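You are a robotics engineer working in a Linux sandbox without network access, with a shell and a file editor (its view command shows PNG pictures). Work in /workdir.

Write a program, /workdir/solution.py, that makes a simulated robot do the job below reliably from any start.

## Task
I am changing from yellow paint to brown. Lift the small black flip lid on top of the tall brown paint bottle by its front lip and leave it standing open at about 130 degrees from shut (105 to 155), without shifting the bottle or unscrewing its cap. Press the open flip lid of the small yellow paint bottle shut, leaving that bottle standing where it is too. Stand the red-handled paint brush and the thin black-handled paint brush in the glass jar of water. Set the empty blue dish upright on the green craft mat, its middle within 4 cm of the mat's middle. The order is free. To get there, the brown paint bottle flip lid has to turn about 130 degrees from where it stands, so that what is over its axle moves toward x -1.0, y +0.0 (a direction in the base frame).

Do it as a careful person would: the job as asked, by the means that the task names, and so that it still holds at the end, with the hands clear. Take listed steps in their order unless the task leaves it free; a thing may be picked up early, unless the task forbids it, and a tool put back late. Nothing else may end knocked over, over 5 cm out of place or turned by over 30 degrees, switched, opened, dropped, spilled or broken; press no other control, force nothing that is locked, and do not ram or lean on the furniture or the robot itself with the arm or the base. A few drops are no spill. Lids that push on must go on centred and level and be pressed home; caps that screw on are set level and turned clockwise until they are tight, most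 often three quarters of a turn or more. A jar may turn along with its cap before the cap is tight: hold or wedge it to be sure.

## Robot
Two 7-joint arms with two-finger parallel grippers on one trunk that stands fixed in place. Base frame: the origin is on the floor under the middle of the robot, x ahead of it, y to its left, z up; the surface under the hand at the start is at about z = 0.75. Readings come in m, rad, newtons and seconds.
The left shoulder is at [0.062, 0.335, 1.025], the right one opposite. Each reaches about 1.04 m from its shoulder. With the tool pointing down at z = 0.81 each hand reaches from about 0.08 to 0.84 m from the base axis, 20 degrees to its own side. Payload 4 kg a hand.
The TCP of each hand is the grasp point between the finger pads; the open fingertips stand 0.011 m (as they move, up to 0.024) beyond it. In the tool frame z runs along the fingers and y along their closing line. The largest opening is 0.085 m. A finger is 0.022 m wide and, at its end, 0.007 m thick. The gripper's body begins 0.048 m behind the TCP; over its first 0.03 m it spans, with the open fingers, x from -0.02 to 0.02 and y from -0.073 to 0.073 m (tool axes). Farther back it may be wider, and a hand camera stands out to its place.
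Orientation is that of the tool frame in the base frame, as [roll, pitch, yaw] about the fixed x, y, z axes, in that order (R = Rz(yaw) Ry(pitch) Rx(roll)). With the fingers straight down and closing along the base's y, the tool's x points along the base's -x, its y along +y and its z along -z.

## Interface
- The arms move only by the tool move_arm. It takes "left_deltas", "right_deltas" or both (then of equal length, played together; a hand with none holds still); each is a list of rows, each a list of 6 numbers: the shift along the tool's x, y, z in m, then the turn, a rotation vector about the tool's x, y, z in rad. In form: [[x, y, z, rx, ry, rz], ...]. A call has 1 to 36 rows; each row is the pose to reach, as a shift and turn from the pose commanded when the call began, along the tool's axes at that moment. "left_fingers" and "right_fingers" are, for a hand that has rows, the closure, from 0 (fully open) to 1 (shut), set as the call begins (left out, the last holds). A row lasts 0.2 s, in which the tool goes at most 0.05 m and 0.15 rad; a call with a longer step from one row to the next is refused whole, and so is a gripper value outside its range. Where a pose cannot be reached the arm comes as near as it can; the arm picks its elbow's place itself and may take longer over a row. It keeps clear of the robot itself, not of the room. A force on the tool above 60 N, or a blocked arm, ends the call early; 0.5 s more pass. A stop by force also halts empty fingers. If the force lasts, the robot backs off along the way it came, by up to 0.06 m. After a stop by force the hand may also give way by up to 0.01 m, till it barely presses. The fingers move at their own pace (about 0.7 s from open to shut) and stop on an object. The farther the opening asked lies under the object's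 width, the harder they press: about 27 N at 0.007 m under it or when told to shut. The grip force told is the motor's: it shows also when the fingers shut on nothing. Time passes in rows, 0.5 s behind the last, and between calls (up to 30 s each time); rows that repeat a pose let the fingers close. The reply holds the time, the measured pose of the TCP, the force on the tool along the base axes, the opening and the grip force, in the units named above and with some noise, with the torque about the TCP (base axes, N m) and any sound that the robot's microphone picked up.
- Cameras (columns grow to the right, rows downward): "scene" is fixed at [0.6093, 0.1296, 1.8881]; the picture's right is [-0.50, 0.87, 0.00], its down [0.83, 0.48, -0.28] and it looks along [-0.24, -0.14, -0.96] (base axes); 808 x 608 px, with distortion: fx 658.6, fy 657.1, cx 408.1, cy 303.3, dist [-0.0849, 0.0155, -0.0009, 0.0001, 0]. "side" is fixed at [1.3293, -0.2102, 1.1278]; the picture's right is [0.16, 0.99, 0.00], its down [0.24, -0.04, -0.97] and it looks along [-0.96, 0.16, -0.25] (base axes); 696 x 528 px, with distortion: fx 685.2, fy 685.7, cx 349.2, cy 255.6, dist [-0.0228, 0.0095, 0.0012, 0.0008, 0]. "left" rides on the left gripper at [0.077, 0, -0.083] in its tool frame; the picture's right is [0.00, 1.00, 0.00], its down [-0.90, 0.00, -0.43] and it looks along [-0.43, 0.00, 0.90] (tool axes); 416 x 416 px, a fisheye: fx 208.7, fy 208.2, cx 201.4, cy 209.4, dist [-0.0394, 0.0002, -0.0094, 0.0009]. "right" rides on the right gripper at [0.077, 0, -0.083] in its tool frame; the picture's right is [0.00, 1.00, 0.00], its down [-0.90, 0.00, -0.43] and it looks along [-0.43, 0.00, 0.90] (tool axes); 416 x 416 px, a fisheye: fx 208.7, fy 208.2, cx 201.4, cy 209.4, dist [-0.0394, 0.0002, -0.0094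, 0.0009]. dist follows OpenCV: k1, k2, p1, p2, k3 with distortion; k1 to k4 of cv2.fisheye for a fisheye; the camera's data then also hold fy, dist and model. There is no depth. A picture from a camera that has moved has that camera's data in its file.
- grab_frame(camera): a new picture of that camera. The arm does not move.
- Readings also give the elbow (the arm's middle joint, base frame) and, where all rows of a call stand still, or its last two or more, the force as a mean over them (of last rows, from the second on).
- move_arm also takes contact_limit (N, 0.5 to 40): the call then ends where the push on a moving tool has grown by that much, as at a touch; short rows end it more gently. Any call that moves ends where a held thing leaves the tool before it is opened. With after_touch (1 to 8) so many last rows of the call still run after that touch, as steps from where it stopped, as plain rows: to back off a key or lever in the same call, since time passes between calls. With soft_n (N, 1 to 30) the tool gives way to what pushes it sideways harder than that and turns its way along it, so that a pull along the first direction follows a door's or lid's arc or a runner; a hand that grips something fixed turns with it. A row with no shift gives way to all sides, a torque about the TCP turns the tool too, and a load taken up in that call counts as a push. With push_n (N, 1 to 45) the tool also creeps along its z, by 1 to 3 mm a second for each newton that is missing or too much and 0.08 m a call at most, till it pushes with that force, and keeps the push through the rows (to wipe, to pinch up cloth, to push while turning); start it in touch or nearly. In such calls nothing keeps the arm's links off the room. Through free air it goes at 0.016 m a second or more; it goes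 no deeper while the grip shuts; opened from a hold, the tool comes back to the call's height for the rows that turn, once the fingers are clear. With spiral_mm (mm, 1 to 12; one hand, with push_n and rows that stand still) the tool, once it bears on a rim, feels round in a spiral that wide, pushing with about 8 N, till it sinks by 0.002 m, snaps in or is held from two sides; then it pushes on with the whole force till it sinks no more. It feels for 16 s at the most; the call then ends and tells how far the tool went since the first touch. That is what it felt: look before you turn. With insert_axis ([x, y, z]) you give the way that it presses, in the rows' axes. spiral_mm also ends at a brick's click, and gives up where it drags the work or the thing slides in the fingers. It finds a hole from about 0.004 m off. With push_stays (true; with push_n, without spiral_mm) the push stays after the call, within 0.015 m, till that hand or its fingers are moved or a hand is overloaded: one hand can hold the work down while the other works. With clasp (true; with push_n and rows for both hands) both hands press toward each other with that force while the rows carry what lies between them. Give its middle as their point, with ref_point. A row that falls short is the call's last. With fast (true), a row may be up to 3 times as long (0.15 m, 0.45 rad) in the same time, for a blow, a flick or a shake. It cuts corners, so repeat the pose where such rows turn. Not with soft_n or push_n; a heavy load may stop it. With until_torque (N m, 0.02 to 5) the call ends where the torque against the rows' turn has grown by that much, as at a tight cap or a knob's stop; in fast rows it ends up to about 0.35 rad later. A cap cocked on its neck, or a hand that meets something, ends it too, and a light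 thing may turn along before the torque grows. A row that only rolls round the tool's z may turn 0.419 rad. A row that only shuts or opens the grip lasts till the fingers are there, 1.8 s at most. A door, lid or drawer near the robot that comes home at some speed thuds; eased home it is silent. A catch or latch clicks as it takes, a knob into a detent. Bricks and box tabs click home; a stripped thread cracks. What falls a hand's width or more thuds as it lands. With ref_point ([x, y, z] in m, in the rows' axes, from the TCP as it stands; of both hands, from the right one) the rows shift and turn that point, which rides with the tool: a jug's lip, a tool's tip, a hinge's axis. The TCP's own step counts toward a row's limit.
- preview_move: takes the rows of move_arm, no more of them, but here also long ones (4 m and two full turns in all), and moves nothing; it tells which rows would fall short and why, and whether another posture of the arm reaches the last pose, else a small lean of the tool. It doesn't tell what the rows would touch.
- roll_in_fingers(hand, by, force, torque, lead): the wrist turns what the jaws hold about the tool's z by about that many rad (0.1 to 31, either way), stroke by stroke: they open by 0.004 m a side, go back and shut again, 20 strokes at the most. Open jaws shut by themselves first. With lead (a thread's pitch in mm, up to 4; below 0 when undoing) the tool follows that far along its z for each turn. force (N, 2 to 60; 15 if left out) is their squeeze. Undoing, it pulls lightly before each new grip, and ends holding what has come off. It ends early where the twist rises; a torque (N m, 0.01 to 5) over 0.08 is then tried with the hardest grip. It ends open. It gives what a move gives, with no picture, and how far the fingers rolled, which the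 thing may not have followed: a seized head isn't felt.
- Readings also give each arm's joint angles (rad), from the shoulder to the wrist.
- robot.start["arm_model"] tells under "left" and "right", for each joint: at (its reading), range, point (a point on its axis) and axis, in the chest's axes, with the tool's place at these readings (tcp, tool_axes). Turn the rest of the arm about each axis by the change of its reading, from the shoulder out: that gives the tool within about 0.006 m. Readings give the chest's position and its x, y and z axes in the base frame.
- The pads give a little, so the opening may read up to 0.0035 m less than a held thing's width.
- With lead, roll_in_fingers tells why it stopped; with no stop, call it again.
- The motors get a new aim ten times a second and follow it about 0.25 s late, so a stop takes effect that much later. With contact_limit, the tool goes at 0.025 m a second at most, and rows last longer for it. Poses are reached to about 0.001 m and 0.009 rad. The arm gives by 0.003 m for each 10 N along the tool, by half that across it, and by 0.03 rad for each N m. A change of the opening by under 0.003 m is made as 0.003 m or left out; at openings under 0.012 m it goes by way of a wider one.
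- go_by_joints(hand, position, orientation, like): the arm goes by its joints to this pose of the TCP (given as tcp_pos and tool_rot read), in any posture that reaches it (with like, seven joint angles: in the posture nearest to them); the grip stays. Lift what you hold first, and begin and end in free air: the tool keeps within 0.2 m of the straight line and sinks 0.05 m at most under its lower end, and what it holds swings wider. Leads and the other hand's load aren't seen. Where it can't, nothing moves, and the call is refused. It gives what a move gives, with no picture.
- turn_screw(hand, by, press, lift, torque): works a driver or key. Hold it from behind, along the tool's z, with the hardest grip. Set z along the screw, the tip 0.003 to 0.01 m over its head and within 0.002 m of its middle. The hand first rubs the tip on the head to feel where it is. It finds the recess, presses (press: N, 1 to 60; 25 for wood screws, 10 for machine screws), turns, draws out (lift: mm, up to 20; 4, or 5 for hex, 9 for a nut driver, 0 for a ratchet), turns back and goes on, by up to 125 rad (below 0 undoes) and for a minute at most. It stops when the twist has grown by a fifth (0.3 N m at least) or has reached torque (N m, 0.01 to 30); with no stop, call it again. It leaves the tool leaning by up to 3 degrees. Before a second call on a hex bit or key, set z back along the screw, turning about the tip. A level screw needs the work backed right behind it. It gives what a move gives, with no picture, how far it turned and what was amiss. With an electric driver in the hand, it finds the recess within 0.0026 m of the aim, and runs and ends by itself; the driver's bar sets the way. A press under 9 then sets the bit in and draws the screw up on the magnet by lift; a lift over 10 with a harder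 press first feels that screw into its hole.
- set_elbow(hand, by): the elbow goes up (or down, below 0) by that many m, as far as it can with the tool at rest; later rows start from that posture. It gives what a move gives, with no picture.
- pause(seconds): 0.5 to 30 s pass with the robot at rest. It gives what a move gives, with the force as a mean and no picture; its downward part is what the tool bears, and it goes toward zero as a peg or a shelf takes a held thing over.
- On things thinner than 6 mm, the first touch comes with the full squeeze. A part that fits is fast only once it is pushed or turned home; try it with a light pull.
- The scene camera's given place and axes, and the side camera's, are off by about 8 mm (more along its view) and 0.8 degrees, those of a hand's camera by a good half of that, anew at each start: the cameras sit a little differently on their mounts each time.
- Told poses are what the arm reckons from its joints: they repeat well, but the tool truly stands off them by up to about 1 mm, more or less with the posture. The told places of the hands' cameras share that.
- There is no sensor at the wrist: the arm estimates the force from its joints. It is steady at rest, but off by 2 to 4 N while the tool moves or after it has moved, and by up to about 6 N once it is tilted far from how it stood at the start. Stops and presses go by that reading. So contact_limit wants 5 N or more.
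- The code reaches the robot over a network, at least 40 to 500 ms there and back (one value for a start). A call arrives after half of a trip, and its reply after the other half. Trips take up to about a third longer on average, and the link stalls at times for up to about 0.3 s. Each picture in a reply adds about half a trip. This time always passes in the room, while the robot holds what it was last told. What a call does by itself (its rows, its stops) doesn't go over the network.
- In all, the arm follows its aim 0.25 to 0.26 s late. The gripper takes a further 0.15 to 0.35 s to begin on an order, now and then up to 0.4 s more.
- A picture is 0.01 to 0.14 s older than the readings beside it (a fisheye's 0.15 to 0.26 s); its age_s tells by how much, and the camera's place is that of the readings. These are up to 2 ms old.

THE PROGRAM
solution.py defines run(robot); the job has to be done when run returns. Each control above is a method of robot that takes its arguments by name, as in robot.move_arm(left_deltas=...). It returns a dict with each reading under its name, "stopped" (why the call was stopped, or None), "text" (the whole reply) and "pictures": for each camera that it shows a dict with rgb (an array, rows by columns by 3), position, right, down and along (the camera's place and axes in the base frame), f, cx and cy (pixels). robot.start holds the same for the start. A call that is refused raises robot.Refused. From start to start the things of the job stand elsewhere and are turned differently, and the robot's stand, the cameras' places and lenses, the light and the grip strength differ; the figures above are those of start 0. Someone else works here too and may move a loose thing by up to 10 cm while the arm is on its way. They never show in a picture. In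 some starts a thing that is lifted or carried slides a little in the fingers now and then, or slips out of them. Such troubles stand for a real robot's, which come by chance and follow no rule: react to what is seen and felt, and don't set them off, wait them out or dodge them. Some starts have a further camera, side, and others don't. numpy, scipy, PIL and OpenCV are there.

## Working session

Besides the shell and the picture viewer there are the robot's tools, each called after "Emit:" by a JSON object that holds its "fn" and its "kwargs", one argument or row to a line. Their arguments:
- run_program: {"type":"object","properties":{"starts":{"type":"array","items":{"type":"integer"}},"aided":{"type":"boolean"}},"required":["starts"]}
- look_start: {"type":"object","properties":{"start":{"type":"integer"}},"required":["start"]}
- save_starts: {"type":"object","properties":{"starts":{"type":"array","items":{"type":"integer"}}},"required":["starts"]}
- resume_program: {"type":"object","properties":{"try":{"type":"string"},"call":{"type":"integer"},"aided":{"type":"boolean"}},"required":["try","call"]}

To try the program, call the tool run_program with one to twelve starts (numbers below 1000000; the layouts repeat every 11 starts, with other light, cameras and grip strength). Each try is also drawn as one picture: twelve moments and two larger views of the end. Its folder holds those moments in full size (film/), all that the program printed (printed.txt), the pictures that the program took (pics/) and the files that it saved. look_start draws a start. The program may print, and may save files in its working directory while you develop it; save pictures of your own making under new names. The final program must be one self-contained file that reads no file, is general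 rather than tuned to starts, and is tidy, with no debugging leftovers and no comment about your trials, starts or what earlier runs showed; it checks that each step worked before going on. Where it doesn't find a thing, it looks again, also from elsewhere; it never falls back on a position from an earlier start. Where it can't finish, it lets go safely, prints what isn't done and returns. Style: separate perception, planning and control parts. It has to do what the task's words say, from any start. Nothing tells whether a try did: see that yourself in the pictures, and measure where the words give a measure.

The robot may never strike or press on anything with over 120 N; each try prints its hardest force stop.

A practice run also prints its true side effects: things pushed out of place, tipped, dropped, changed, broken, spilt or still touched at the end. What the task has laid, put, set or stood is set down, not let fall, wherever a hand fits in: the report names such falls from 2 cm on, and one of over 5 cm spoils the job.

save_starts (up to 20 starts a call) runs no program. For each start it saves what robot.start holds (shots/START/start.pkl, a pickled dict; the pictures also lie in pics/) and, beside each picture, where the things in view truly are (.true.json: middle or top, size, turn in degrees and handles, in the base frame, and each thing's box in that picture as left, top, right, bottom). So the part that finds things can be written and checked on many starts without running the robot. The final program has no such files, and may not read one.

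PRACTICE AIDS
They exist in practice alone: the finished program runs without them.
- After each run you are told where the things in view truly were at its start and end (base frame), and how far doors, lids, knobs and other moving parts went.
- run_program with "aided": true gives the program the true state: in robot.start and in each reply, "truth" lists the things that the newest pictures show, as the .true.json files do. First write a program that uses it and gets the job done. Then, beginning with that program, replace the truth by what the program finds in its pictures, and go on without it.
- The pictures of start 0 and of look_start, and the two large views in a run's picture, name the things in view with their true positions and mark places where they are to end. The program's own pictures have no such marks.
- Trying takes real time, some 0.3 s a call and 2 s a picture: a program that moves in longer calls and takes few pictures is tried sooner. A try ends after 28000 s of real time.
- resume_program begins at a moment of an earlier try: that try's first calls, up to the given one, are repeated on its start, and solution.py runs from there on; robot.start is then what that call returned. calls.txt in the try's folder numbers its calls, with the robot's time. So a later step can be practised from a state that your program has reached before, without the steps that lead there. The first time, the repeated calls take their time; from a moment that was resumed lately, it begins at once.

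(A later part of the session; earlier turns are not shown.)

```bash
cd /workdir; cat src/c_kin.py src/c_plan.py
```

```text
# ======================================================================================
# Planning
# ======================================================================================

WRIST = 0.31
ARM_SPAN = 0.728
OVERHEAD = 0.24
FINGER = 0.007
RELEASE = 0.025
BERTH = 0.018
HANDLE = np.arange(0.124, 0.1561, 0.004)
NECK = np.arange(0.036, 0.0761, 0.004)

# For the left hand, mirrored for the right: where the camera is, where it looks, the tool's azimuth.
SURVEY = [
    ((0.32, 0.36), (0.50, 0.30), 90), ((0.30, 0.10), (0.45, 0.15), 40), ((0.50, 0.02), (0.52, 0.18), 90),
    ((0.48, 0.24), (0.48, 0.24), 110), ((0.68, 0.14), (0.68, 0.14), 150), ((0.72, 0.36), (0.72, 0.36), 190),
    ((0.52, 0.36), (0.66, 0.30), 240), ((0.50, 0.48), (0.50, 0.32), 130),
]


class Kinematics:
    """An arm's joints, solved with the elbow on top."""

    FREE = [0, 1, 3, 4, 5, 6]

    def __init__(self, start, hand):
        model = start["arm_model"][hand]
        chest = pose(start["chest position"], np.transpose(start["chest axes"]))
        self.zero = np.array(model["at"])
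        self.low, self.high = np.transpose(model["range"])
        self.points = carry(chest, model["point"])
        self.axes = unit(np.array(model["axis"]) @ chest[:3, :3].T)
        self.tool = chest @ pose(model["tcp"], frame(model["tool_axes"][2], model["tool_axes"][0]))
        self.shoulder = self.points[1]

    def forward(self, joints):
        """The tool's pose, and each joint's point and axis."""
        R, t = np.eye(3), np.zeros(3)
        points, axes = np.empty((7, 3)), np.empty((7, 3))
        for i, angle in enumerate(joints - self.zero):
            points[i], axes[i] = R @ self.points[i] + t, R @ self.axes[i]
            R = R @ turn(self.axes[i] * angle)
            t = points[i] - R @ self.points[i]
        return pose(t, R) @ self.tool, points, axes

    def spans(self, T):
        return 0.25 < norm(backed(T, WRIST)[:3, 3] - self.shoulder) < ARM_SPAN

    def spanned(self, T):
        """The pose, moved toward the shoulder or from it as little as the arm's length needs."""
        inward = unit(at_height(self.shoulder - backed(T, WRIST)[:3, 3], 0))
        options = (shifted(T, inward * by) for by in sorted(np.arange(-25, 50) / 100, key=abs))
        return next(filter(self.spans, options), T)

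    def solve(self, T, joints):
        """The joint angles for a pose, found from these on and not held to their ranges, or None."""
        joints = joints.copy()
        for _ in range(60):
            now, points, axes = self.forward(joints)
            error = np.r_[T[:3, 3] - now[:3, 3], 0.3 * turn_vector(T[:3, :3] @ now[:3, :3].T)]
            if norm(error) < 1e-3:
                return joints
            J = np.vstack([np.cross(axes, now[:3, 3] - points).T, 0.3 * axes.T])[:, self.FREE]
            step = np.linalg.solve(J.T @ J + 1e-4 * np.eye(6), J.T @ error)
            joints[self.FREE] += step / max(1.0, np.abs(step).max() / 0.4)
        return None

    def posture(self, poses, near):
        """(joint angles at the first pose, least room to a joint's end along the way), or None."""
        if not all(self.spans(T) for T in poses):
            return None
        facing = bearing(backed(poses[0], WRIST)[:3, 3] - self.shoulder) * self.axes[0, 2]
        track = [np.array([facing, 0.6, 0, 1.4, 0, 1.1, 0])]
        for T in [poses[0]] + through(poses, 0.08, 0.2):
            track.append(self.solve(T, track[-1]))
            if track[-1] is None:
                return None
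        track, options = np.array(track[1:]), []
        if len(track) > 1 and np.abs(np.diff(track, axis=0)).max() > 1.0:
            return None
        for q in (track, track * [1, 1, 1, 1, 1, -1, 1] + [0, 0, 0, 0, np.pi, 0, np.pi]):
            q = q - 2 * np.pi * np.round((q.min(0) + q.max(0)) / (4 * np.pi))
            room = np.minimum(q - self.low, self.high - q).min()
            options.append((min(room, 0.3) - 0.02 * np.abs(q[0] - near).sum(), room, q[0]))
        _, room, joints = max(options, key=lambda option: option[0])
        return (joints, room) if room > 0.03 else None


def hand_spheres(opening):
    """Spheres (x, y, z, radius) in the tool's frame that cover the hand and the wrist."""
    tip, half = fingertip(opening), opening / 2
    finger = [(x, half + 0.003, tip - back, 0.005) for x in (-0.006, 0.006) for back in (0.005, 0.014, 0.023)]
    finger += [(0, half + 0.01, tip - 0.04, 0.013), (0, 0.025 + 0.75 * half, tip - 0.055, 0.016),
               (0, 0.044 + 0.3 * half, -0.062, 0.02), (0, 0.035, -0.08, 0.025), (0.055, 0.025, -0.16, 0.026)]
    body = [(0, 0, -0.075, 0.03), (0, 0, -0.11, 0.04), (-0.04, 0, -0.11, 0.022), (0.05, 0, -0.11, 0.025),
            (0.081, 0, -0.108, 0.025)] + [(0, 0, z, 0.05) for z in np.arange(-0.15, -0.32, -0.04)]
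    return np.vstack([finger, np.multiply(finger, [1, -1, 1, 1]), body])


def laden(opening, load):
    """The hand's spheres with small ones on these points of the tool's frame."""
    return np.vstack([hand_spheres(opening), np.column_stack([load, np.full(len(load), 0.005)])])


def overhead(T, table):
    """The pose, raised till the hand is over everything on the table."""
    spheres = hand_spheres(FULL_OPENING)
    lowest = (carry(T, spheres[:, :3])[:, 2] - spheres[:, 3]).min()
    return shifted(T, UP * max(table + OVERHEAD - lowest, 0))


def parked(hand, table):
    return pose([0.25, SIDE[hand] * 0.62, table + 0.33], tool(SIDE[hand] * rad(170)))


def survey_poses(hand, table, aside=(0, 0, 0)):
    mirror, poses = np.array([1, SIDE[hand], 1]), []
    for eye, target, azimuth in SURVEY:
        eye, target = (at_height(eye, table + 0.36) + aside) * mirror, at_height(target, table) * mirror
        poses.append(putting(CAMERA[:3, 3], eye, frame(target - eye, -heading(SIDE[hand] * rad(azimuth)))))
    return poses


def close_poses(hand, point, height):
    """Four poses from which the camera looks down on a point."""
    s = SIDE[hand]
    eyes = at_height(point, height) + [[0, s * 0.06, 0], [-0.07, -s * 0.05, 0], [0, 0, 0], [0.07, -s * 0.05, 0]]
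    return [putting(CAMERA[:3, 3], eye, tool(s * rad(110))) for eye in eyes]


def swung(A, B, yaw):
    """Poses from A to B that get there by turning this far about the vertical."""
    rest = turn_vector(A[:3, :3].T @ turn(-yaw * UP) @ B[:3, :3])
    return [pose(A[:3, 3] + k * (B[:3, 3] - A[:3, 3]), turn(k * yaw * UP) @ A[:3, :3] @ turn(k * rest))
            for k in np.linspace(0, 1, 2 + int(abs(yaw) / 0.5))]


@dataclass
class Leg:
    """Poses to go through, the spheres that ride with the tool, and the room wanted round them."""
    poses: list
    spheres: np.ndarray
    room: float


@dataclass
class Way:
    """One way for a hand to do something, as legs by name."""
    hand: str
    cost: float
    legs: dict

    def __getitem__(self, name):
        return self.legs[name].poses

    @property
    def poses(self):
        return [T for leg in self.legs.values() for T in leg.poses]

    def surfaces(self):
        """Points on the hand all along the way."""
        outward = np.vstack([np.eye(3), -np.eye(3), unit(list(itertools.product((1, -1), repeat=3)))])
        return np.vstack([carry(T, (leg.spheres[:, None, :3] + leg.spheres[:, None, 3:] * outward).reshape(-1, 3))
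                          for leg in self.legs.values() for T in leg.poses])

    def resembles(self, other):
        ends = [(self.poses[i], other.poses[i]) for i in (0, -1)]
        return self.hand == other.hand and all(norm(turn_vector(A[:3, :3].T @ B[:3, :3])) < 0.35 for A, B in ends)


def by_cost(cost, *choices):
    """All combinations of the choices as (cost, combination), the cheapest first."""
    return sorted(((cost(*option), option) for option in itertools.product(*choices)), key=lambda pair: pair[0])


def choose(ways, surfaces, table, kinematics, failed):
    """Of ways in order of cost, the one in reach whose cost and lack of room together are least, or None."""
    tree = cKDTree(surfaces)

    def lack(leg):
        centres = np.array([carry(T, leg.spheres[:, :3]) for T in leg.poses[:1] + through(leg.poses, 0.015, 0.12)])
        radii, distance = leg.spheres[:, 3], tree.query(centres, distance_upper_bound=0.09)[0]
        gap = (np.where(radii > 0.01, np.minimum(distance, centres[..., 2] - table), distance) - radii).min()
        return max(leg.room - gap, 0) + 3 * max(-gap, 0)

    best, least = None, 0.15
    for way in ways:
        if way.cost >= least:
            break
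        if not all(map(kinematics[way.hand].spans, way.poses)):
            continue
        total = way.cost + 0.02 * sum(map(way.resembles, failed))
        for leg in way.legs.values():
            total += lack(leg) if total < least else 0
        if total < least and kinematics[way.hand].posture(way.poses, np.zeros(7)):
            best, least = way, total
    return best


def nearer_hand(point):
    return "left" if point[1] > 0 else "right"


def shutting_ways(bottle):
    """The side of the shut fingers sweeps the lid over from behind; then their tips press it home."""
    ahead, spheres = heading(bottle.front), hand_spheres(0)
    edges = [bottle.on_lid([0.021, 0, bottle.LID], swing) for swing in rad(np.arange(105, 9, -5))]
    lid = bottle.on_lid([[0.027, 0, 0], [0.027, 0, bottle.LID]], max(bottle.swing, rad(105)))
    behind = at_height(lid[1] - ahead * 0.009, min(edges[0][2], lid[:, 2].max() - 0.005))
    home = bottle.foot + ahead * 0.008 + UP * (bottle.cap_top - 0.004)

    def price(hand, azimuth, lean):
        return 0.02 * (hand != nearer_hand(home)) + 0.01 * (1 + SIDE[hand] * np.sin(azimuth)) + abs(lean) / 20

    for cost, (hand, azimuth, lean) in by_cost(price, SIDE, bottle.front + rad([90, -90]), rad([0, 12, -12])):
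        R = tool(azimuth, lean)
        over, start, *sweep, end = (putting([0, 0, fingertip(0)], point - ahead * FINGER, R)
                                    for point in [behind + UP * 0.06, behind, *edges, home])
        yield Way(hand, cost, {"approach": Leg([over, start], spheres, 0.01), "sweep": Leg(sweep, spheres, 0.005),
                               "press": Leg([end], spheres, 0.005)})


def lifting_ways(bottle, deeper):
    """A level finger slides up the cap's front, takes the lip along and follows the lid round its hinge."""
    ahead, cap, spheres = heading(bottle.front), bottle.cap_radius, hand_spheres(FULL_OPENING)
    swings = rad(np.arange(30, 133, 6))
    arc = zip(0.022 * np.cos(swings) - bottle.hinge, 0.022 * np.sin(swings) + 0.0065 * ramp(swings, rad(60), rad(90)))
    bearing_on = cap - 0.0017 - deeper
    edges = {
        "approach": [(cap + 0.012, -0.003, 0.06), (cap + 0.012, -0.003, 0), (cap + 0.006, -0.003, 0)],
        "touch": [(bearing_on, -0.003, 0)],
        "lift": [(bearing_on, 0.006, 0), (cap - 0.004, 0.01, 0), (0.007, 0.011, 0)] + [(x, z, 0) for x, z in arc],
        "leave": [(0, 0.039, 0), (0, 0.05, 0.1)],
    }
    for cost, (hand, side) in by_cost(lambda hand, side: 0.005 * (side != SIDE[hand]), SIDE, (1, -1)):
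        R = tool(bottle.front - side * np.pi / 2, np.pi / 2, side * np.pi / 2)
        edge = R.T @ (-ahead * 0.011 - UP * FULL_OPENING / 2) + [0, 0, fingertip(FULL_OPENING) - 0.014]
        yield Way(hand, cost, {name: Leg([backed(putting(edge, bottle.foot + ahead * x + UP * (bottle.cap_top + z), R), back)
                                          for x, z, back in points], spheres, 0.005) for name, points in edges.items()})


def holding_ways(bottle, hand, toward):
    """A hand takes the bottle by its body, its fingers pointing about this way."""
    spheres = hand_spheres(2 * bottle.radius + BERTH)
    choices = by_cost(lambda off, tilt: abs(off) / 60 + abs(tilt - rad(78)) / 30, rad(np.arange(-90, 91, 6)), rad([78, 66, 86]))
    for cost, (off, tilt) in choices:
        grasp = putting([0, 0, 0.005], bottle.foot + UP * (bottle.shoulder - 0.015), tool(toward + off, tilt, np.pi))
        yield Way(hand, cost, {"approach": Leg([backed(grasp, 0.08), grasp], spheres, 0.01)})


def dish_ways(dish, goal):
    """The fingers take the dish across its rim and carry it level, as low as is clear."""
    spheres, hold = hand_spheres(FULL_OPENING), UP * (Dish.HEIGHT - 0.001)
    choices = by_cost(lambda hand, tilt, azimuth, roll, twist, rise: tilt / 60 + abs(twist) / 100 + rise / 10,
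                      SIDE, rad([0, 15, 30, 40]), rad(np.arange(0, 360, 15)), (0, np.pi), rad([0, 45, -45]), (0.06, 0.1, 0.14, 0.2))
    for cost, (hand, tilt, azimuth, roll, twist, rise) in choices:
        grasp, place = pose(dish.foot + hold, tool(azimuth, tilt, roll)), pose(goal + hold, tool(azimuth + twist, tilt, roll))
        lifted, over = shifted(grasp, UP * rise), shifted(place, UP * rise)
        load = (circle(-hold, Dish.radius - 0.005, 10) + UP * 0.005) @ grasp[:3, :3]
        yield Way(hand, cost, {
            "approach": Leg([backed(grasp, 0.1), grasp], spheres, 0.008), "lift": Leg([grasp, lifted], spheres, 0.005),
            "carry": Leg([lifted, over], laden(FULL_OPENING, load), 0.025),
            "lower": Leg([over, place], spheres, 0.005), "leave": Leg([place, backed(place, 0.07)], spheres, 0.005),
        })


@dataclass
class Pinch:
    """Where to take a lying brush: how far from its tip, the opening, the offset to its left, and the slack left."""
    along: float
    opening: float
    offset: float
    slack: float


def best_pinch(brush, places, rooms):
    """The place with most slack for the fingers; of equally roomy ones, that nearest the brush's middle."""
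    slacks = np.minimum(rooms - FINGER, 0.012)
    best = np.argmax(np.minimum(slacks.min(0), 0.009) - 0.005 * np.abs(places - brush.length / 2))
    faces = brush.girth(places[best]) + np.maximum(slacks[:, best], 0.002) / 2
    faces[faces.argmax()] += max(0.013 - faces.sum(), 0)
    return Pinch(places[best], faces.sum(), (faces[0] - faces[1]) / 2, slacks[:, best].min())


def brush_frame(brush, fingers):
    return pose(brush.tip, frame(brush.axis, fingers))


def holding(held, brush, fingers):
    """The tool's pose that puts a brush given in the tool's frame on one in the base frame."""
    return brush_frame(brush, fingers) @ np.linalg.inv(brush_frame(held, UP))


def pinched(brush, pinch):
    """The brush in the tool's frame, its longer part on the camera's side."""
    side = 1.0 if pinch.along > brush.length / 2 else -1.0
    return replace(brush, tip=np.array([side * pinch.along, 0, fingertip(0.006) - Brush.LYING]), axis=np.array([-side, 0, 0]))


def pinch_pose(brush, pinch, kinematics):
    """Fingers down beside the brush, leaning about it as little as the arm's length needs."""
    aside = unit(np.cross(UP, brush.axis))
    outward = aside * np.sign(aside @ (brush.foot - kinematics.shoulder))
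    for lean in rad([0, 4, 8, 14]):
        T = shifted(holding(pinched(brush, pinch), brush, outward * np.tan(lean) - UP), aside * pinch.offset)
        if kinematics.spans(backed(T, 0.08)):
            break
    return T


def taking_legs(grasp, pinch, lifted):
    return {"approach": Leg([backed(grasp, 0.08), grasp], hand_spheres(pinch.opening)[:, :], -1),
            "lift": Leg([shifted(grasp, UP * 0.03), lifted], hand_spheres(0.006), 0.005)}


def standing_ways(brush, pinch, jar, kinematics):
    """The brush goes level to over the jar, swings bristles down and goes in, leaning as it will rest."""
    held = pinched(brush, pinch)
    spheres = laden(0.006, held.at(np.arange(0.005, brush.length, 0.012)))
    start = {hand: pinch_pose(brush, pinch, kinematics[hand]) for hand in SIDE}

    def price(hand, yaw, lean, aside, rise):
        return 0.03 * (hand != nearer_hand(jar.foot)) + abs(yaw) / 600 + (rad(22) - lean) / 30 + abs(aside) / 4 + rise / 15

    for cost, (hand, yaw, lean, aside, rise) in by_cost(price, SIDE, rad(np.arange(-270, 271, 15)), rad([22, 15]),
                                                        (0, 0.008, -0.008, 0.013, -0.013), (0, 0.04, 0.08)):
        grasp, ahead = start[hand], heading(bearing(brush.axis) + yaw)
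        lifted = kinematics[hand].spanned(pose(at_height(grasp[:3, 3], jar.foot[2] + 0.18 + rise), grasp[:3, :3]))
        level = putting(CAMERA[:3, 3], jar.foot + UP * (0.29 + rise), tool(bearing(ahead)))
        mouth = jar.mouth + np.cross(UP, ahead) * aside
        floor = at_height(mouth, jar.foot[2] + Jar.FLOOR) - ahead * np.sqrt(0.019 ** 2 - aside ** 2)
        over, entry, end = (holding(held, replace(brush, tip=tip, axis=UP * np.cos(lean) + ahead * np.sin(lean)), ahead)
                            for tip in (mouth + UP * (0.03 + rise), mouth, floor))
        yield Way(hand, cost, taking_legs(grasp, pinch, lifted) | {
            "carry": Leg(swung(lifted, level, yaw), spheres, 0.02), "swing": Leg([level, over], spheres, 0.012),
            "lower": Leg([over, entry, end], spheres, 0.005),
            "leave": Leg([end, backed(end, 0.06)], hand_spheres(RELEASE), 0.012),
        })


def laying_ways(brush, pinch, scene, kinematics):
    """The brush is laid on bare table among the job's things, where its handle can be taken."""
    hand, held = nearer_hand(scene.things["jar"].foot), pinched(brush, pinch)
    spheres = laden(0.006, held.at(np.arange(0.005, brush.length, 0.012)))
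    grasp = pinch_pose(brush, pinch, kinematics[hand])
    bounds = cv2.convexHull(np.array([thing.foot[:2] for thing in scene.things.values() if thing], np.float32))
    spots = [spot for spot in Plan(*WORKSPACE, 0.015).points(scene.table + Brush.LYING).reshape(-1, 3)
             if cv2.pointPolygonTest(bounds, spot[:2].tolist(), True) > -0.05 and scene.bare_round(spot[None]) > 0.012]
    along = np.arange(0, brush.length + 0.001, 0.01)
    wanted = np.where((along > HANDLE[0] - 0.012) | (np.abs(along - pinch.along) < 0.012), 0.026, 0.014)

    def laid(spot, yaw):
        axis = heading(bearing(brush.axis) + yaw)
        return replace(brush, tip=spot - axis * brush.length / 2, axis=axis)

    def price(spot, yaw, rise):
        lack = np.maximum(wanted - scene.bare_round(laid(spot, yaw).at(along)), 0).max()
        return 3 * lack + apart(spot, brush.foot) / 40 + abs(yaw) / 400 + rise / 20

    for cost, (spot, yaw, rise) in by_cost(price, spots, rad(np.arange(-165, 181, 15)), (0.06, 0.14, 0.2)):
        place = holding(held, laid(spot, yaw), -UP)
        lifted, over = kinematics[hand].spanned(shifted(grasp, UP * rise)), shifted(place, UP * rise)
        again = [shifted(place, laid(spot, yaw).axis * (HANDLE[0] - pinch.along) + UP * z) for z in (0.08, 0.01)]
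        yield Way(hand, cost, taking_legs(grasp, pinch, lifted) | {
            "carry": Leg(swung(lifted, over, yaw), spheres, 0.02), "lower": Leg([over, shifted(place, UP * 0.01)], spheres, 0.012),
            "leave": Leg([backed(place, 0.06)] + again, hand_spheres(RELEASE), 0.012),
        })
```

```bash
cd /workdir; cat src/d_control.py src/a_geometry.py; cat tools/exp_lift.py tools/exp.sh tools/build.sh tools/debug.py tools/lg.sh
```

```text
# ======================================================================================
# Control
# ======================================================================================


class Fault(Exception):
    """Something went other than planned; the step is to be looked at and tried again."""


class Lost(Fault):
    """A thing isn't to be seen anywhere."""


class Arm:
    """One arm with its hand and camera."""

    def __init__(self, robot, hand, readings):
        self.robot, self.hand, self.readings = robot, hand, readings
        self.kinematics, self.lens = Kinematics(robot.start, hand), Lens()
        self.trail = []
        self.opened = FULL_OPENING

    def read(self, name):
        return np.array(self.readings[f"{self.hand}_{name}"])

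    @property
    def pose(self):
        return pose(self.read("tcp_pos"), Rotation.from_euler("xyz", self.read("tool_rot")).as_matrix())

    def call(self, name, **arguments):
        try:
            reply = getattr(self.robot, name)(**arguments)
        except self.robot.Refused as refusal:
            raise Fault(f"{name} was refused: {refusal}") from None
        self.readings.update(reply)
        return reply

    def rows(self, poses):
        steps = np.linalg.inv(self.pose) @ np.array(poses)
        return {f"{self.hand}_deltas": [np.r_[T[:3, 3], turn_vector(T[:3, :3])].tolist() for T in steps]}

    def is_at(self, T, within=0.008):
        off = np.linalg.inv(self.pose) @ T
        return norm(off[:3, 3]) < within and norm(turn_vector(off[:3, :3])) < 8 * within

    def play(self, poses, step, **options):
        """Goes through the poses; returns why it was stopped, if it was."""
        path = through([self.pose] + poses, step, min(6 * step, 0.12))
        for first in range(0, len(path), 24):
            part = path[first:first + 24]
            reply = self.call("move_arm", **self.rows(part), **options)
            stopped = reply["stopped"]
            if self.trail and stopped and "left the tool" in reply["text"]:
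                self.trail = []
                raise Fault("what the hand held has slipped out")
            if self.trail:
                self.trail += [self.pose] if stopped else part
            if stopped:
                return stopped
            if not self.is_at(part[-1]):
                raise Fault("the arm fell short")
        return None

    def move(self, poses, step=0.03, guard=None):
        """A move on which nothing is to be met, or nothing harder than the guard in N."""
        stopped = self.play(poses, step, **({"contact_limit": guard} if guard else {}))
        if stopped:
            raise Fault(f"the hand was stopped: {stopped}")

    def feel(self, poses, force, step=0.002):
        """A slow move that ends at a touch; returns whether there was one."""
        return bool(self.play(poses, step, contact_limit=force))

    def grip(self, opening):
        """Sets the fingers and returns the opening that they came to."""
        self.call("move_arm", **self.rows([self.pose] * 2), **{f"{self.hand}_fingers": float(1 - opening / FULL_OPENING)})
        return float(self.read("grip_width"))

    def take(self, least, most):
        """Shuts the fingers on a thing of about this width."""
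        self.opened = float(self.read("grip_width"))
        width = self.grip(max(least - 0.006, 0))
        if not least < width < most:
            self.grip(self.opened)
            raise Fault(f"the fingers came to {width:.3f} m, which isn't the thing's width")
        self.trail = [self.pose]

    def release(self, opening):
        self.trail = []
        self.grip(opening)

    def look(self):
        self.call("pause", seconds=0.5)
        return View(self.call("grab_frame", camera=self.hand)["pictures"][self.hand], self.lens, self.pose[:3, 3])

    def reaches(self, poses):
        path = through([self.pose] + poses, 0.1, 0.4)
        path = [path[i] for i in np.unique(np.linspace(0, len(path) - 1, 36).round().astype(int))]
        return "fall short" not in self.call("preview_move", **self.rows(path))["text"]

    def rise(self, table):
        above = overhead(self.pose, table)
        if not self.is_at(above):
            self.move([self.kinematics.spanned(above)])

    def travel(self, poses, table):
        """Goes over everything to the first of the poses, in a posture that suits them all."""
        above = self.kinematics.spanned(overhead(poses[0], table))
        posture = self.kinematics.posture([above] + poses, self.read("joint angles"))
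        if posture is None:
            raise Fault("no posture reaches there")
        self.rise(table)
        with warnings.catch_warnings():
            warnings.simplefilter("ignore")
            angles = Rotation.from_matrix(above[:3, :3]).as_euler("xyz")
        self.call("go_by_joints", hand=self.hand, position=above[:3, 3].tolist(), orientation=angles.tolist(),
                  like=posture[0].tolist())
        if not self.is_at(above) or len(poses) > 1 and not self.reaches(poses):
            raise Fault("the way is out of reach")
        if not self.is_at(poses[0]):
            self.move(poses[:1])

    def put_back(self):
        """Takes what the hand holds back the way it came, and lets go where it was taken."""
        start, trail = self.trail[0], self.trail[1:]
        back = [T for T in reversed(trail) if norm(T[:3, 3] - start[:3, 3]) > 0.025]
        if back:
            self.move(back + [shifted(start, UP * 0.02)])
        if not self.is_at(start, 0.003):
            self.feel([shifted(start, -UP * 0.004)], 6)
        self.release(self.opened)

    def withdraw(self, table):
        """Lets go safely, backs off along the fingers and rises."""
        for action in (lambda: self.trail and self.put_back(),
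                       lambda: self.trail and self.feel([shifted(self.pose, -UP * (self.pose[2, 3] - table))], 6, 0.005),
                       lambda: self.trail and self.release(self.opened),
                       lambda: self.is_at(overhead(self.pose, table - 0.05)) or self.move([backed(self.pose, 0.05)]),
                       lambda: self.rise(table)):
            try:
                action()
            except Fault as fault:
                print(f"While withdrawing: {fault}")


"""Changing from yellow paint to brown at a craft table.

Opens the brown bottle's flip lid, shuts the yellow bottle's, sets the blue dish on the green mat
and stands the red and the black brush in the water jar.

Parts: geometry, perception (pictures to things), planning (things to poses), control (poses to
robot calls) and the job, which looks, acts and checks for each step. Lengths are in m.
"""
import itertools
import warnings
from contextlib import contextmanager
from dataclasses import dataclass, replace
from functools import partial

import cv2
import numpy as np
from scipy import ndimage
from scipy.optimize import least_squares, minimize
from scipy.spatial import cKDTree
from scipy.spatial.transform import Rotation

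# ======================================================================================
# Geometry
# ======================================================================================

UP = np.array([0.0, 0.0, 1.0])
SIDE = {"left": 1, "right": -1}
OTHER = {"left": "right", "right": "left"}
FULL_OPENING = 0.085
rad = np.radians


def norm(v):
    return np.linalg.norm(v, axis=-1)


def unit(v):
    v = np.asarray(v, float)
    return v / np.maximum(norm(v), 1e-12)[..., None]


def heading(angle):
    """The level unit vector at this angle from the base's x."""
    return np.stack([np.cos(angle), np.sin(angle), np.zeros_like(angle, float)], -1)


def bearing(v):
    return float(np.arctan2(v[1], v[0]))


def at_height(p, z):
    return np.array([p[0], p[1], z], float)


def apart(a, b):
    """Distance in plan."""
    return norm(np.asarray(a)[..., :2] - np.asarray(b)[..., :2])


def turn(vector):
    return cv2.Rodrigues(np.asarray(vector, float))[0]


def turn_vector(R):
    return Rotation.from_matrix(R).as_rotvec()


def pose(position, R):
    T = np.eye(4)
    T[:3, :3], T[:3, 3] = R, position
    return T


def frame(z, x):
    """The rotation with this z axis and its x axis as near to x as can be."""
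    z = unit(z)
    x = unit(np.asarray(x, float) - z * np.dot(x, z))
    return np.column_stack([x, np.cross(z, x), z])


def tool(azimuth, tilt=0.0, roll=0.0):
    """Fingers down, leaning toward the azimuth by tilt; unrolled, the camera is on the other side."""
    ahead = heading(azimuth)
    z = ahead * np.sin(tilt) - UP * np.cos(tilt)
    return frame(z, -ahead * np.cos(tilt) - UP * np.sin(tilt)) @ turn([0, 0, roll])


def carry(T, points):
    return np.asarray(points) @ T[:3, :3].T + T[:3, 3]


def shifted(T, by):
    return pose(T[:3, 3] + by, T[:3, :3])


def backed(T, by):
    return shifted(T, -by * T[:3, 2])


def putting(local, point, R):
    """The pose with rotation R that puts a point of the tool frame on a point of the base frame."""
    return pose(point - R @ np.asarray(local, float), R)


def through(poses, step, swing):
    """Evenly spaced poses along the way through these poses, the first left out."""
    out = []
    for A, B in zip(poses, poses[1:]):
        shift, spin = B[:3, 3] - A[:3, 3], turn_vector(A[:3, :3].T @ B[:3, :3])
        count = max(1, int(np.ceil(max(norm(shift) / step, norm(spin) / swing))))
        out += [pose(A[:3, 3] + shift * k, A[:3, :3] @ turn(spin * k)) for k in np.arange(1, count + 1) / count]
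    return out


def circle(centre, radius, count=24):
    return np.asarray(centre) + radius * heading(np.arange(count) * 2 * np.pi / count)


def fingertip(opening):
    """How far the fingertips stand beyond the TCP."""
    return 0.011 + 0.057 * (np.sqrt(1 - ((opening / 2 - 0.006) / 0.057) ** 2) - 0.768)



def run(robot):
    rd=dict(robot.start); st=dict(rd)
    class A(Arm):
        def __init__(s,robot,hand,readings): s.robot,s.hand,s.readings,s.trail=robot,hand,readings,[]
    L,H=A(robot,'left',rd),A(robot,'right',rd); h0=H.pose[:3,3]
    b=replace(BROWN,foot=np.array([0.637,0.1014,0.7504])); ahead=heading(0.)
    R=tool(-np.pi/2,np.pi/2,np.pi/2)
    R=turn(np.cross(ahead,UP)*rad(ROLL))@R
    lower=np.sign(R[2,1])*-1
    edge=np.array([-0.011,lower*FULL_OPENING/2,fingertip(FULL_OPENING)-0.014])
    P=lambda x,z,back=0: backed(putting(edge,b.foot+ahead*x+UP*(b.cap_top+z),R),back)
    def show():
        T={t['name']:t for t in rd.get('truth') or []}; e=(carry(L.pose,edge)-b.foot-UP*b.cap_top)*1000
        c=T.get('brown paint bottle cap',{}); print('edge %.1f %.1f'%(e[0],e[2]),'F',L.read('force').round(0),'H',((H.pose[:3,3]-h0)*1000).round(1),'cap',c.get('centre'),c.get('tilt'),'lid',T.get('brown paint bottle flip lid',{}).get('now'),'click'*('click' in rd['text']))
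    L.move([P(0.025,-0.003,0.06),P(0.025,-0.003),P(0.019,-0.003)],0.01); L.look(); show()
    for pts in PATH:
        L.play([P(x/1000,z/1000) for x,z in pts],0.002,contact_limit=25); show()
#!/bin/bash
cd /workdir; tools/build.sh >/dev/null; cat $1 >> solution.py; echo "$2" >> solution.py
#!/bin/bash
cd /workdir
python3 - "$@" <<'P'
import glob,sys
parts=[open(f).read().strip('\n') for f in sorted(glob.glob('src/[a-e]_*.py'))]
s='\n\n\n'.join(parts)+'\n'
if len(sys.argv)>1: s+=open('tools/debug.py').read()+''.join(open(f).read() for f in sys.argv[2:])
open('solution.py','w').write(s); compile(s,'solution.py','exec'); print(s.count('\n'),'lines')
P


# ---------------------------------------------------------------- development wrapper
import sys, time, pickle, traceback
np.set_printoptions(precision=4, suppress=True, linewidth=200)
class _Log:
    def append(self, s):
        with open('log.txt', 'a') as f: f.write(s + '\n')
_LOG, _SHOTS, _STATE, _TRUTH = _Log(), [], {'n': 0}, {}
_CAP = 800
def _where():
    names = [f.name for f in traceback.extract_stack() if f.name in Job.__dict__ or f.name in Arm.__dict__]
    return '>'.join(n for n in names if n not in ('run', 'complete', 'call', 'play', 'look_from'))
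_call = Arm.call
def call(self, name, **a):
    _STATE['n'] += 1
    try: r = _call(self, name, **a)
    except Fault as f:
        _LOG.append(f"{_STATE['n']} {self.hand} {name} {_where()} REFUSED {f}"); raise
    if _STATE['n'] > _CAP: raise KeyError('too many calls')
    moved = []
    for t in r.get('truth') or []:
        o = _TRUTH.get(t['name']); _TRUTH[t['name']] = t
        if o and (norm(np.subtract(o['centre'], t['centre'])) > 0.0005 or abs(o.get('tilt', 0) - t.get('tilt', 0)) > 0.5):
            moved.append(f"{t['name'][:5]}~{t['name'][-3:]} {t['centre']} {t.get('tilt', t.get('now'))}")
    if moved: _LOG.append('      TRUE ' + '; '.join(moved))
    if name == 'grab_frame':
        p = {k: v for k, v in r['pictures'][self.hand].items()}
        p['rgb'] = cv2.imencode('.png', np.asarray(p['rgb'], np.uint8))[1]
        _SHOTS.append(dict(p, hand=self.hand, T=self.pose, tag=_where(), n=_STATE['n'], truth=dict(_TRUTH), width=float(self.read('grip_width'))))
    if name not in ('pause', 'grab_frame'):
        txt = [l[:150] for l in r['text'].split('\n') if not l.startswith(('left_', 'right_', 'time', 'chest')) and 'joints allow' not in l and 'every row' not in l]
        _LOG.append(f"{_STATE['n']} t{self.readings['time']:.0f} {self.hand[0]} {name[:4]} {_where()} {self.pose[:3,3]} F{self.read('force')} w{self.read('grip_width')} {txt or ''}")
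    return r
Arm.call = call
_look = Job.look
def look(self, arm):
    v = _look(self, arm)
    _SHOTS[-1].update(gain=v.gain, mount=v.lens.mount, things={k: _plain(t) for k, t in self.scene.things.items()} if self.scene else {})
    return v
Job.look = look
def _plain(t): return t and {k: v for k, v in t.__dict__.items() if k in ('foot', 'tip', 'axis', 'front', 'swing')}
def _spy(owner, name, show):
    old = getattr(owner, name) if owner else globals()[name]
    def new(*a, **k):
        t0 = time.process_time(); r = old(*a, **k); _LOG.append(f"   # {name} {show(r, *a)} ({time.process_time() - t0:.0f}s)"); return r
    setattr(owner, name, new) if owner else globals().__setitem__(name, new)
_spy(Job, 'find', lambda r, s, n, *a: f"{n} {_plain(s.scene.things[n])}")
_spy(Job, 'lid_swing', lambda r, s, n, *a: f"{n} {r:.0f} front {np.degrees(s.scene.things[n].front):.0f} {s.scene.things[n].foot}")
_spy(Job, 'is_standing', lambda r, s, n: f"{n} {r} {_plain(s.scene.things[n])}")
_spy(Job, 'plan', lambda w, *a: f"{w.hand} cost {w.cost:.3f} z0 {w.poses[0][:3,2].round(2)} end {w.poses[-1][:3,3].round(3)} z {w.poses[-1][:3,2].round(2)}")
_spy(None, 'best_pinch', lambda p, *a: f"{p.along:.3f} open {p.opening:.4f} off {p.offset:.4f} slack {p.slack:.4f}")
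_print = print
def print(*a):
    _LOG.append('!!! ' + ' '.join(map(str, a))); _print(f"[{_STATE['n']}]", *[str(x)[:130] for x in a])
_run = run
def run(robot):
    t0 = time.time()
    try: _run(robot); print('real %.0f cpu %.0f' % (time.time() - t0, time.process_time()))
    except Exception: print(traceback.format_exc()[-200:]); _LOG.append(traceback.format_exc())
    finally:
        pickle.dump(dict(shots=_SHOTS), open('data.pkl', 'wb'))
#!/bin/bash
# lg.sh run from to
python3 - "$@" <<'P'
import sys,glob,re
f=glob.glob('/workdir/runs/'+sys.argv[1]+'*/log.txt')[0]; a,b=int(sys.argv[2]),int(sys.argv[3]); n=0
for l in open(f):
    m=re.match(r'(\d+) ',l)
    if m: n=int(m.group(1))
    if a<=n<=b and not (m and ('>find>' in l or 'survey' in l or '>park>' in l or ' prev ' in l and 'short' not in l) and 'REFUSED' not in l):
        l=re.sub(r'stopped in row (\d+) \(\w+ hand\): the force on the tool changed[^\']*',r'TOUCH\1',l.rstrip())
        print(re.sub(r'\s+',' ',l).replace('array','').replace('np.float64','')[:230])
P
```

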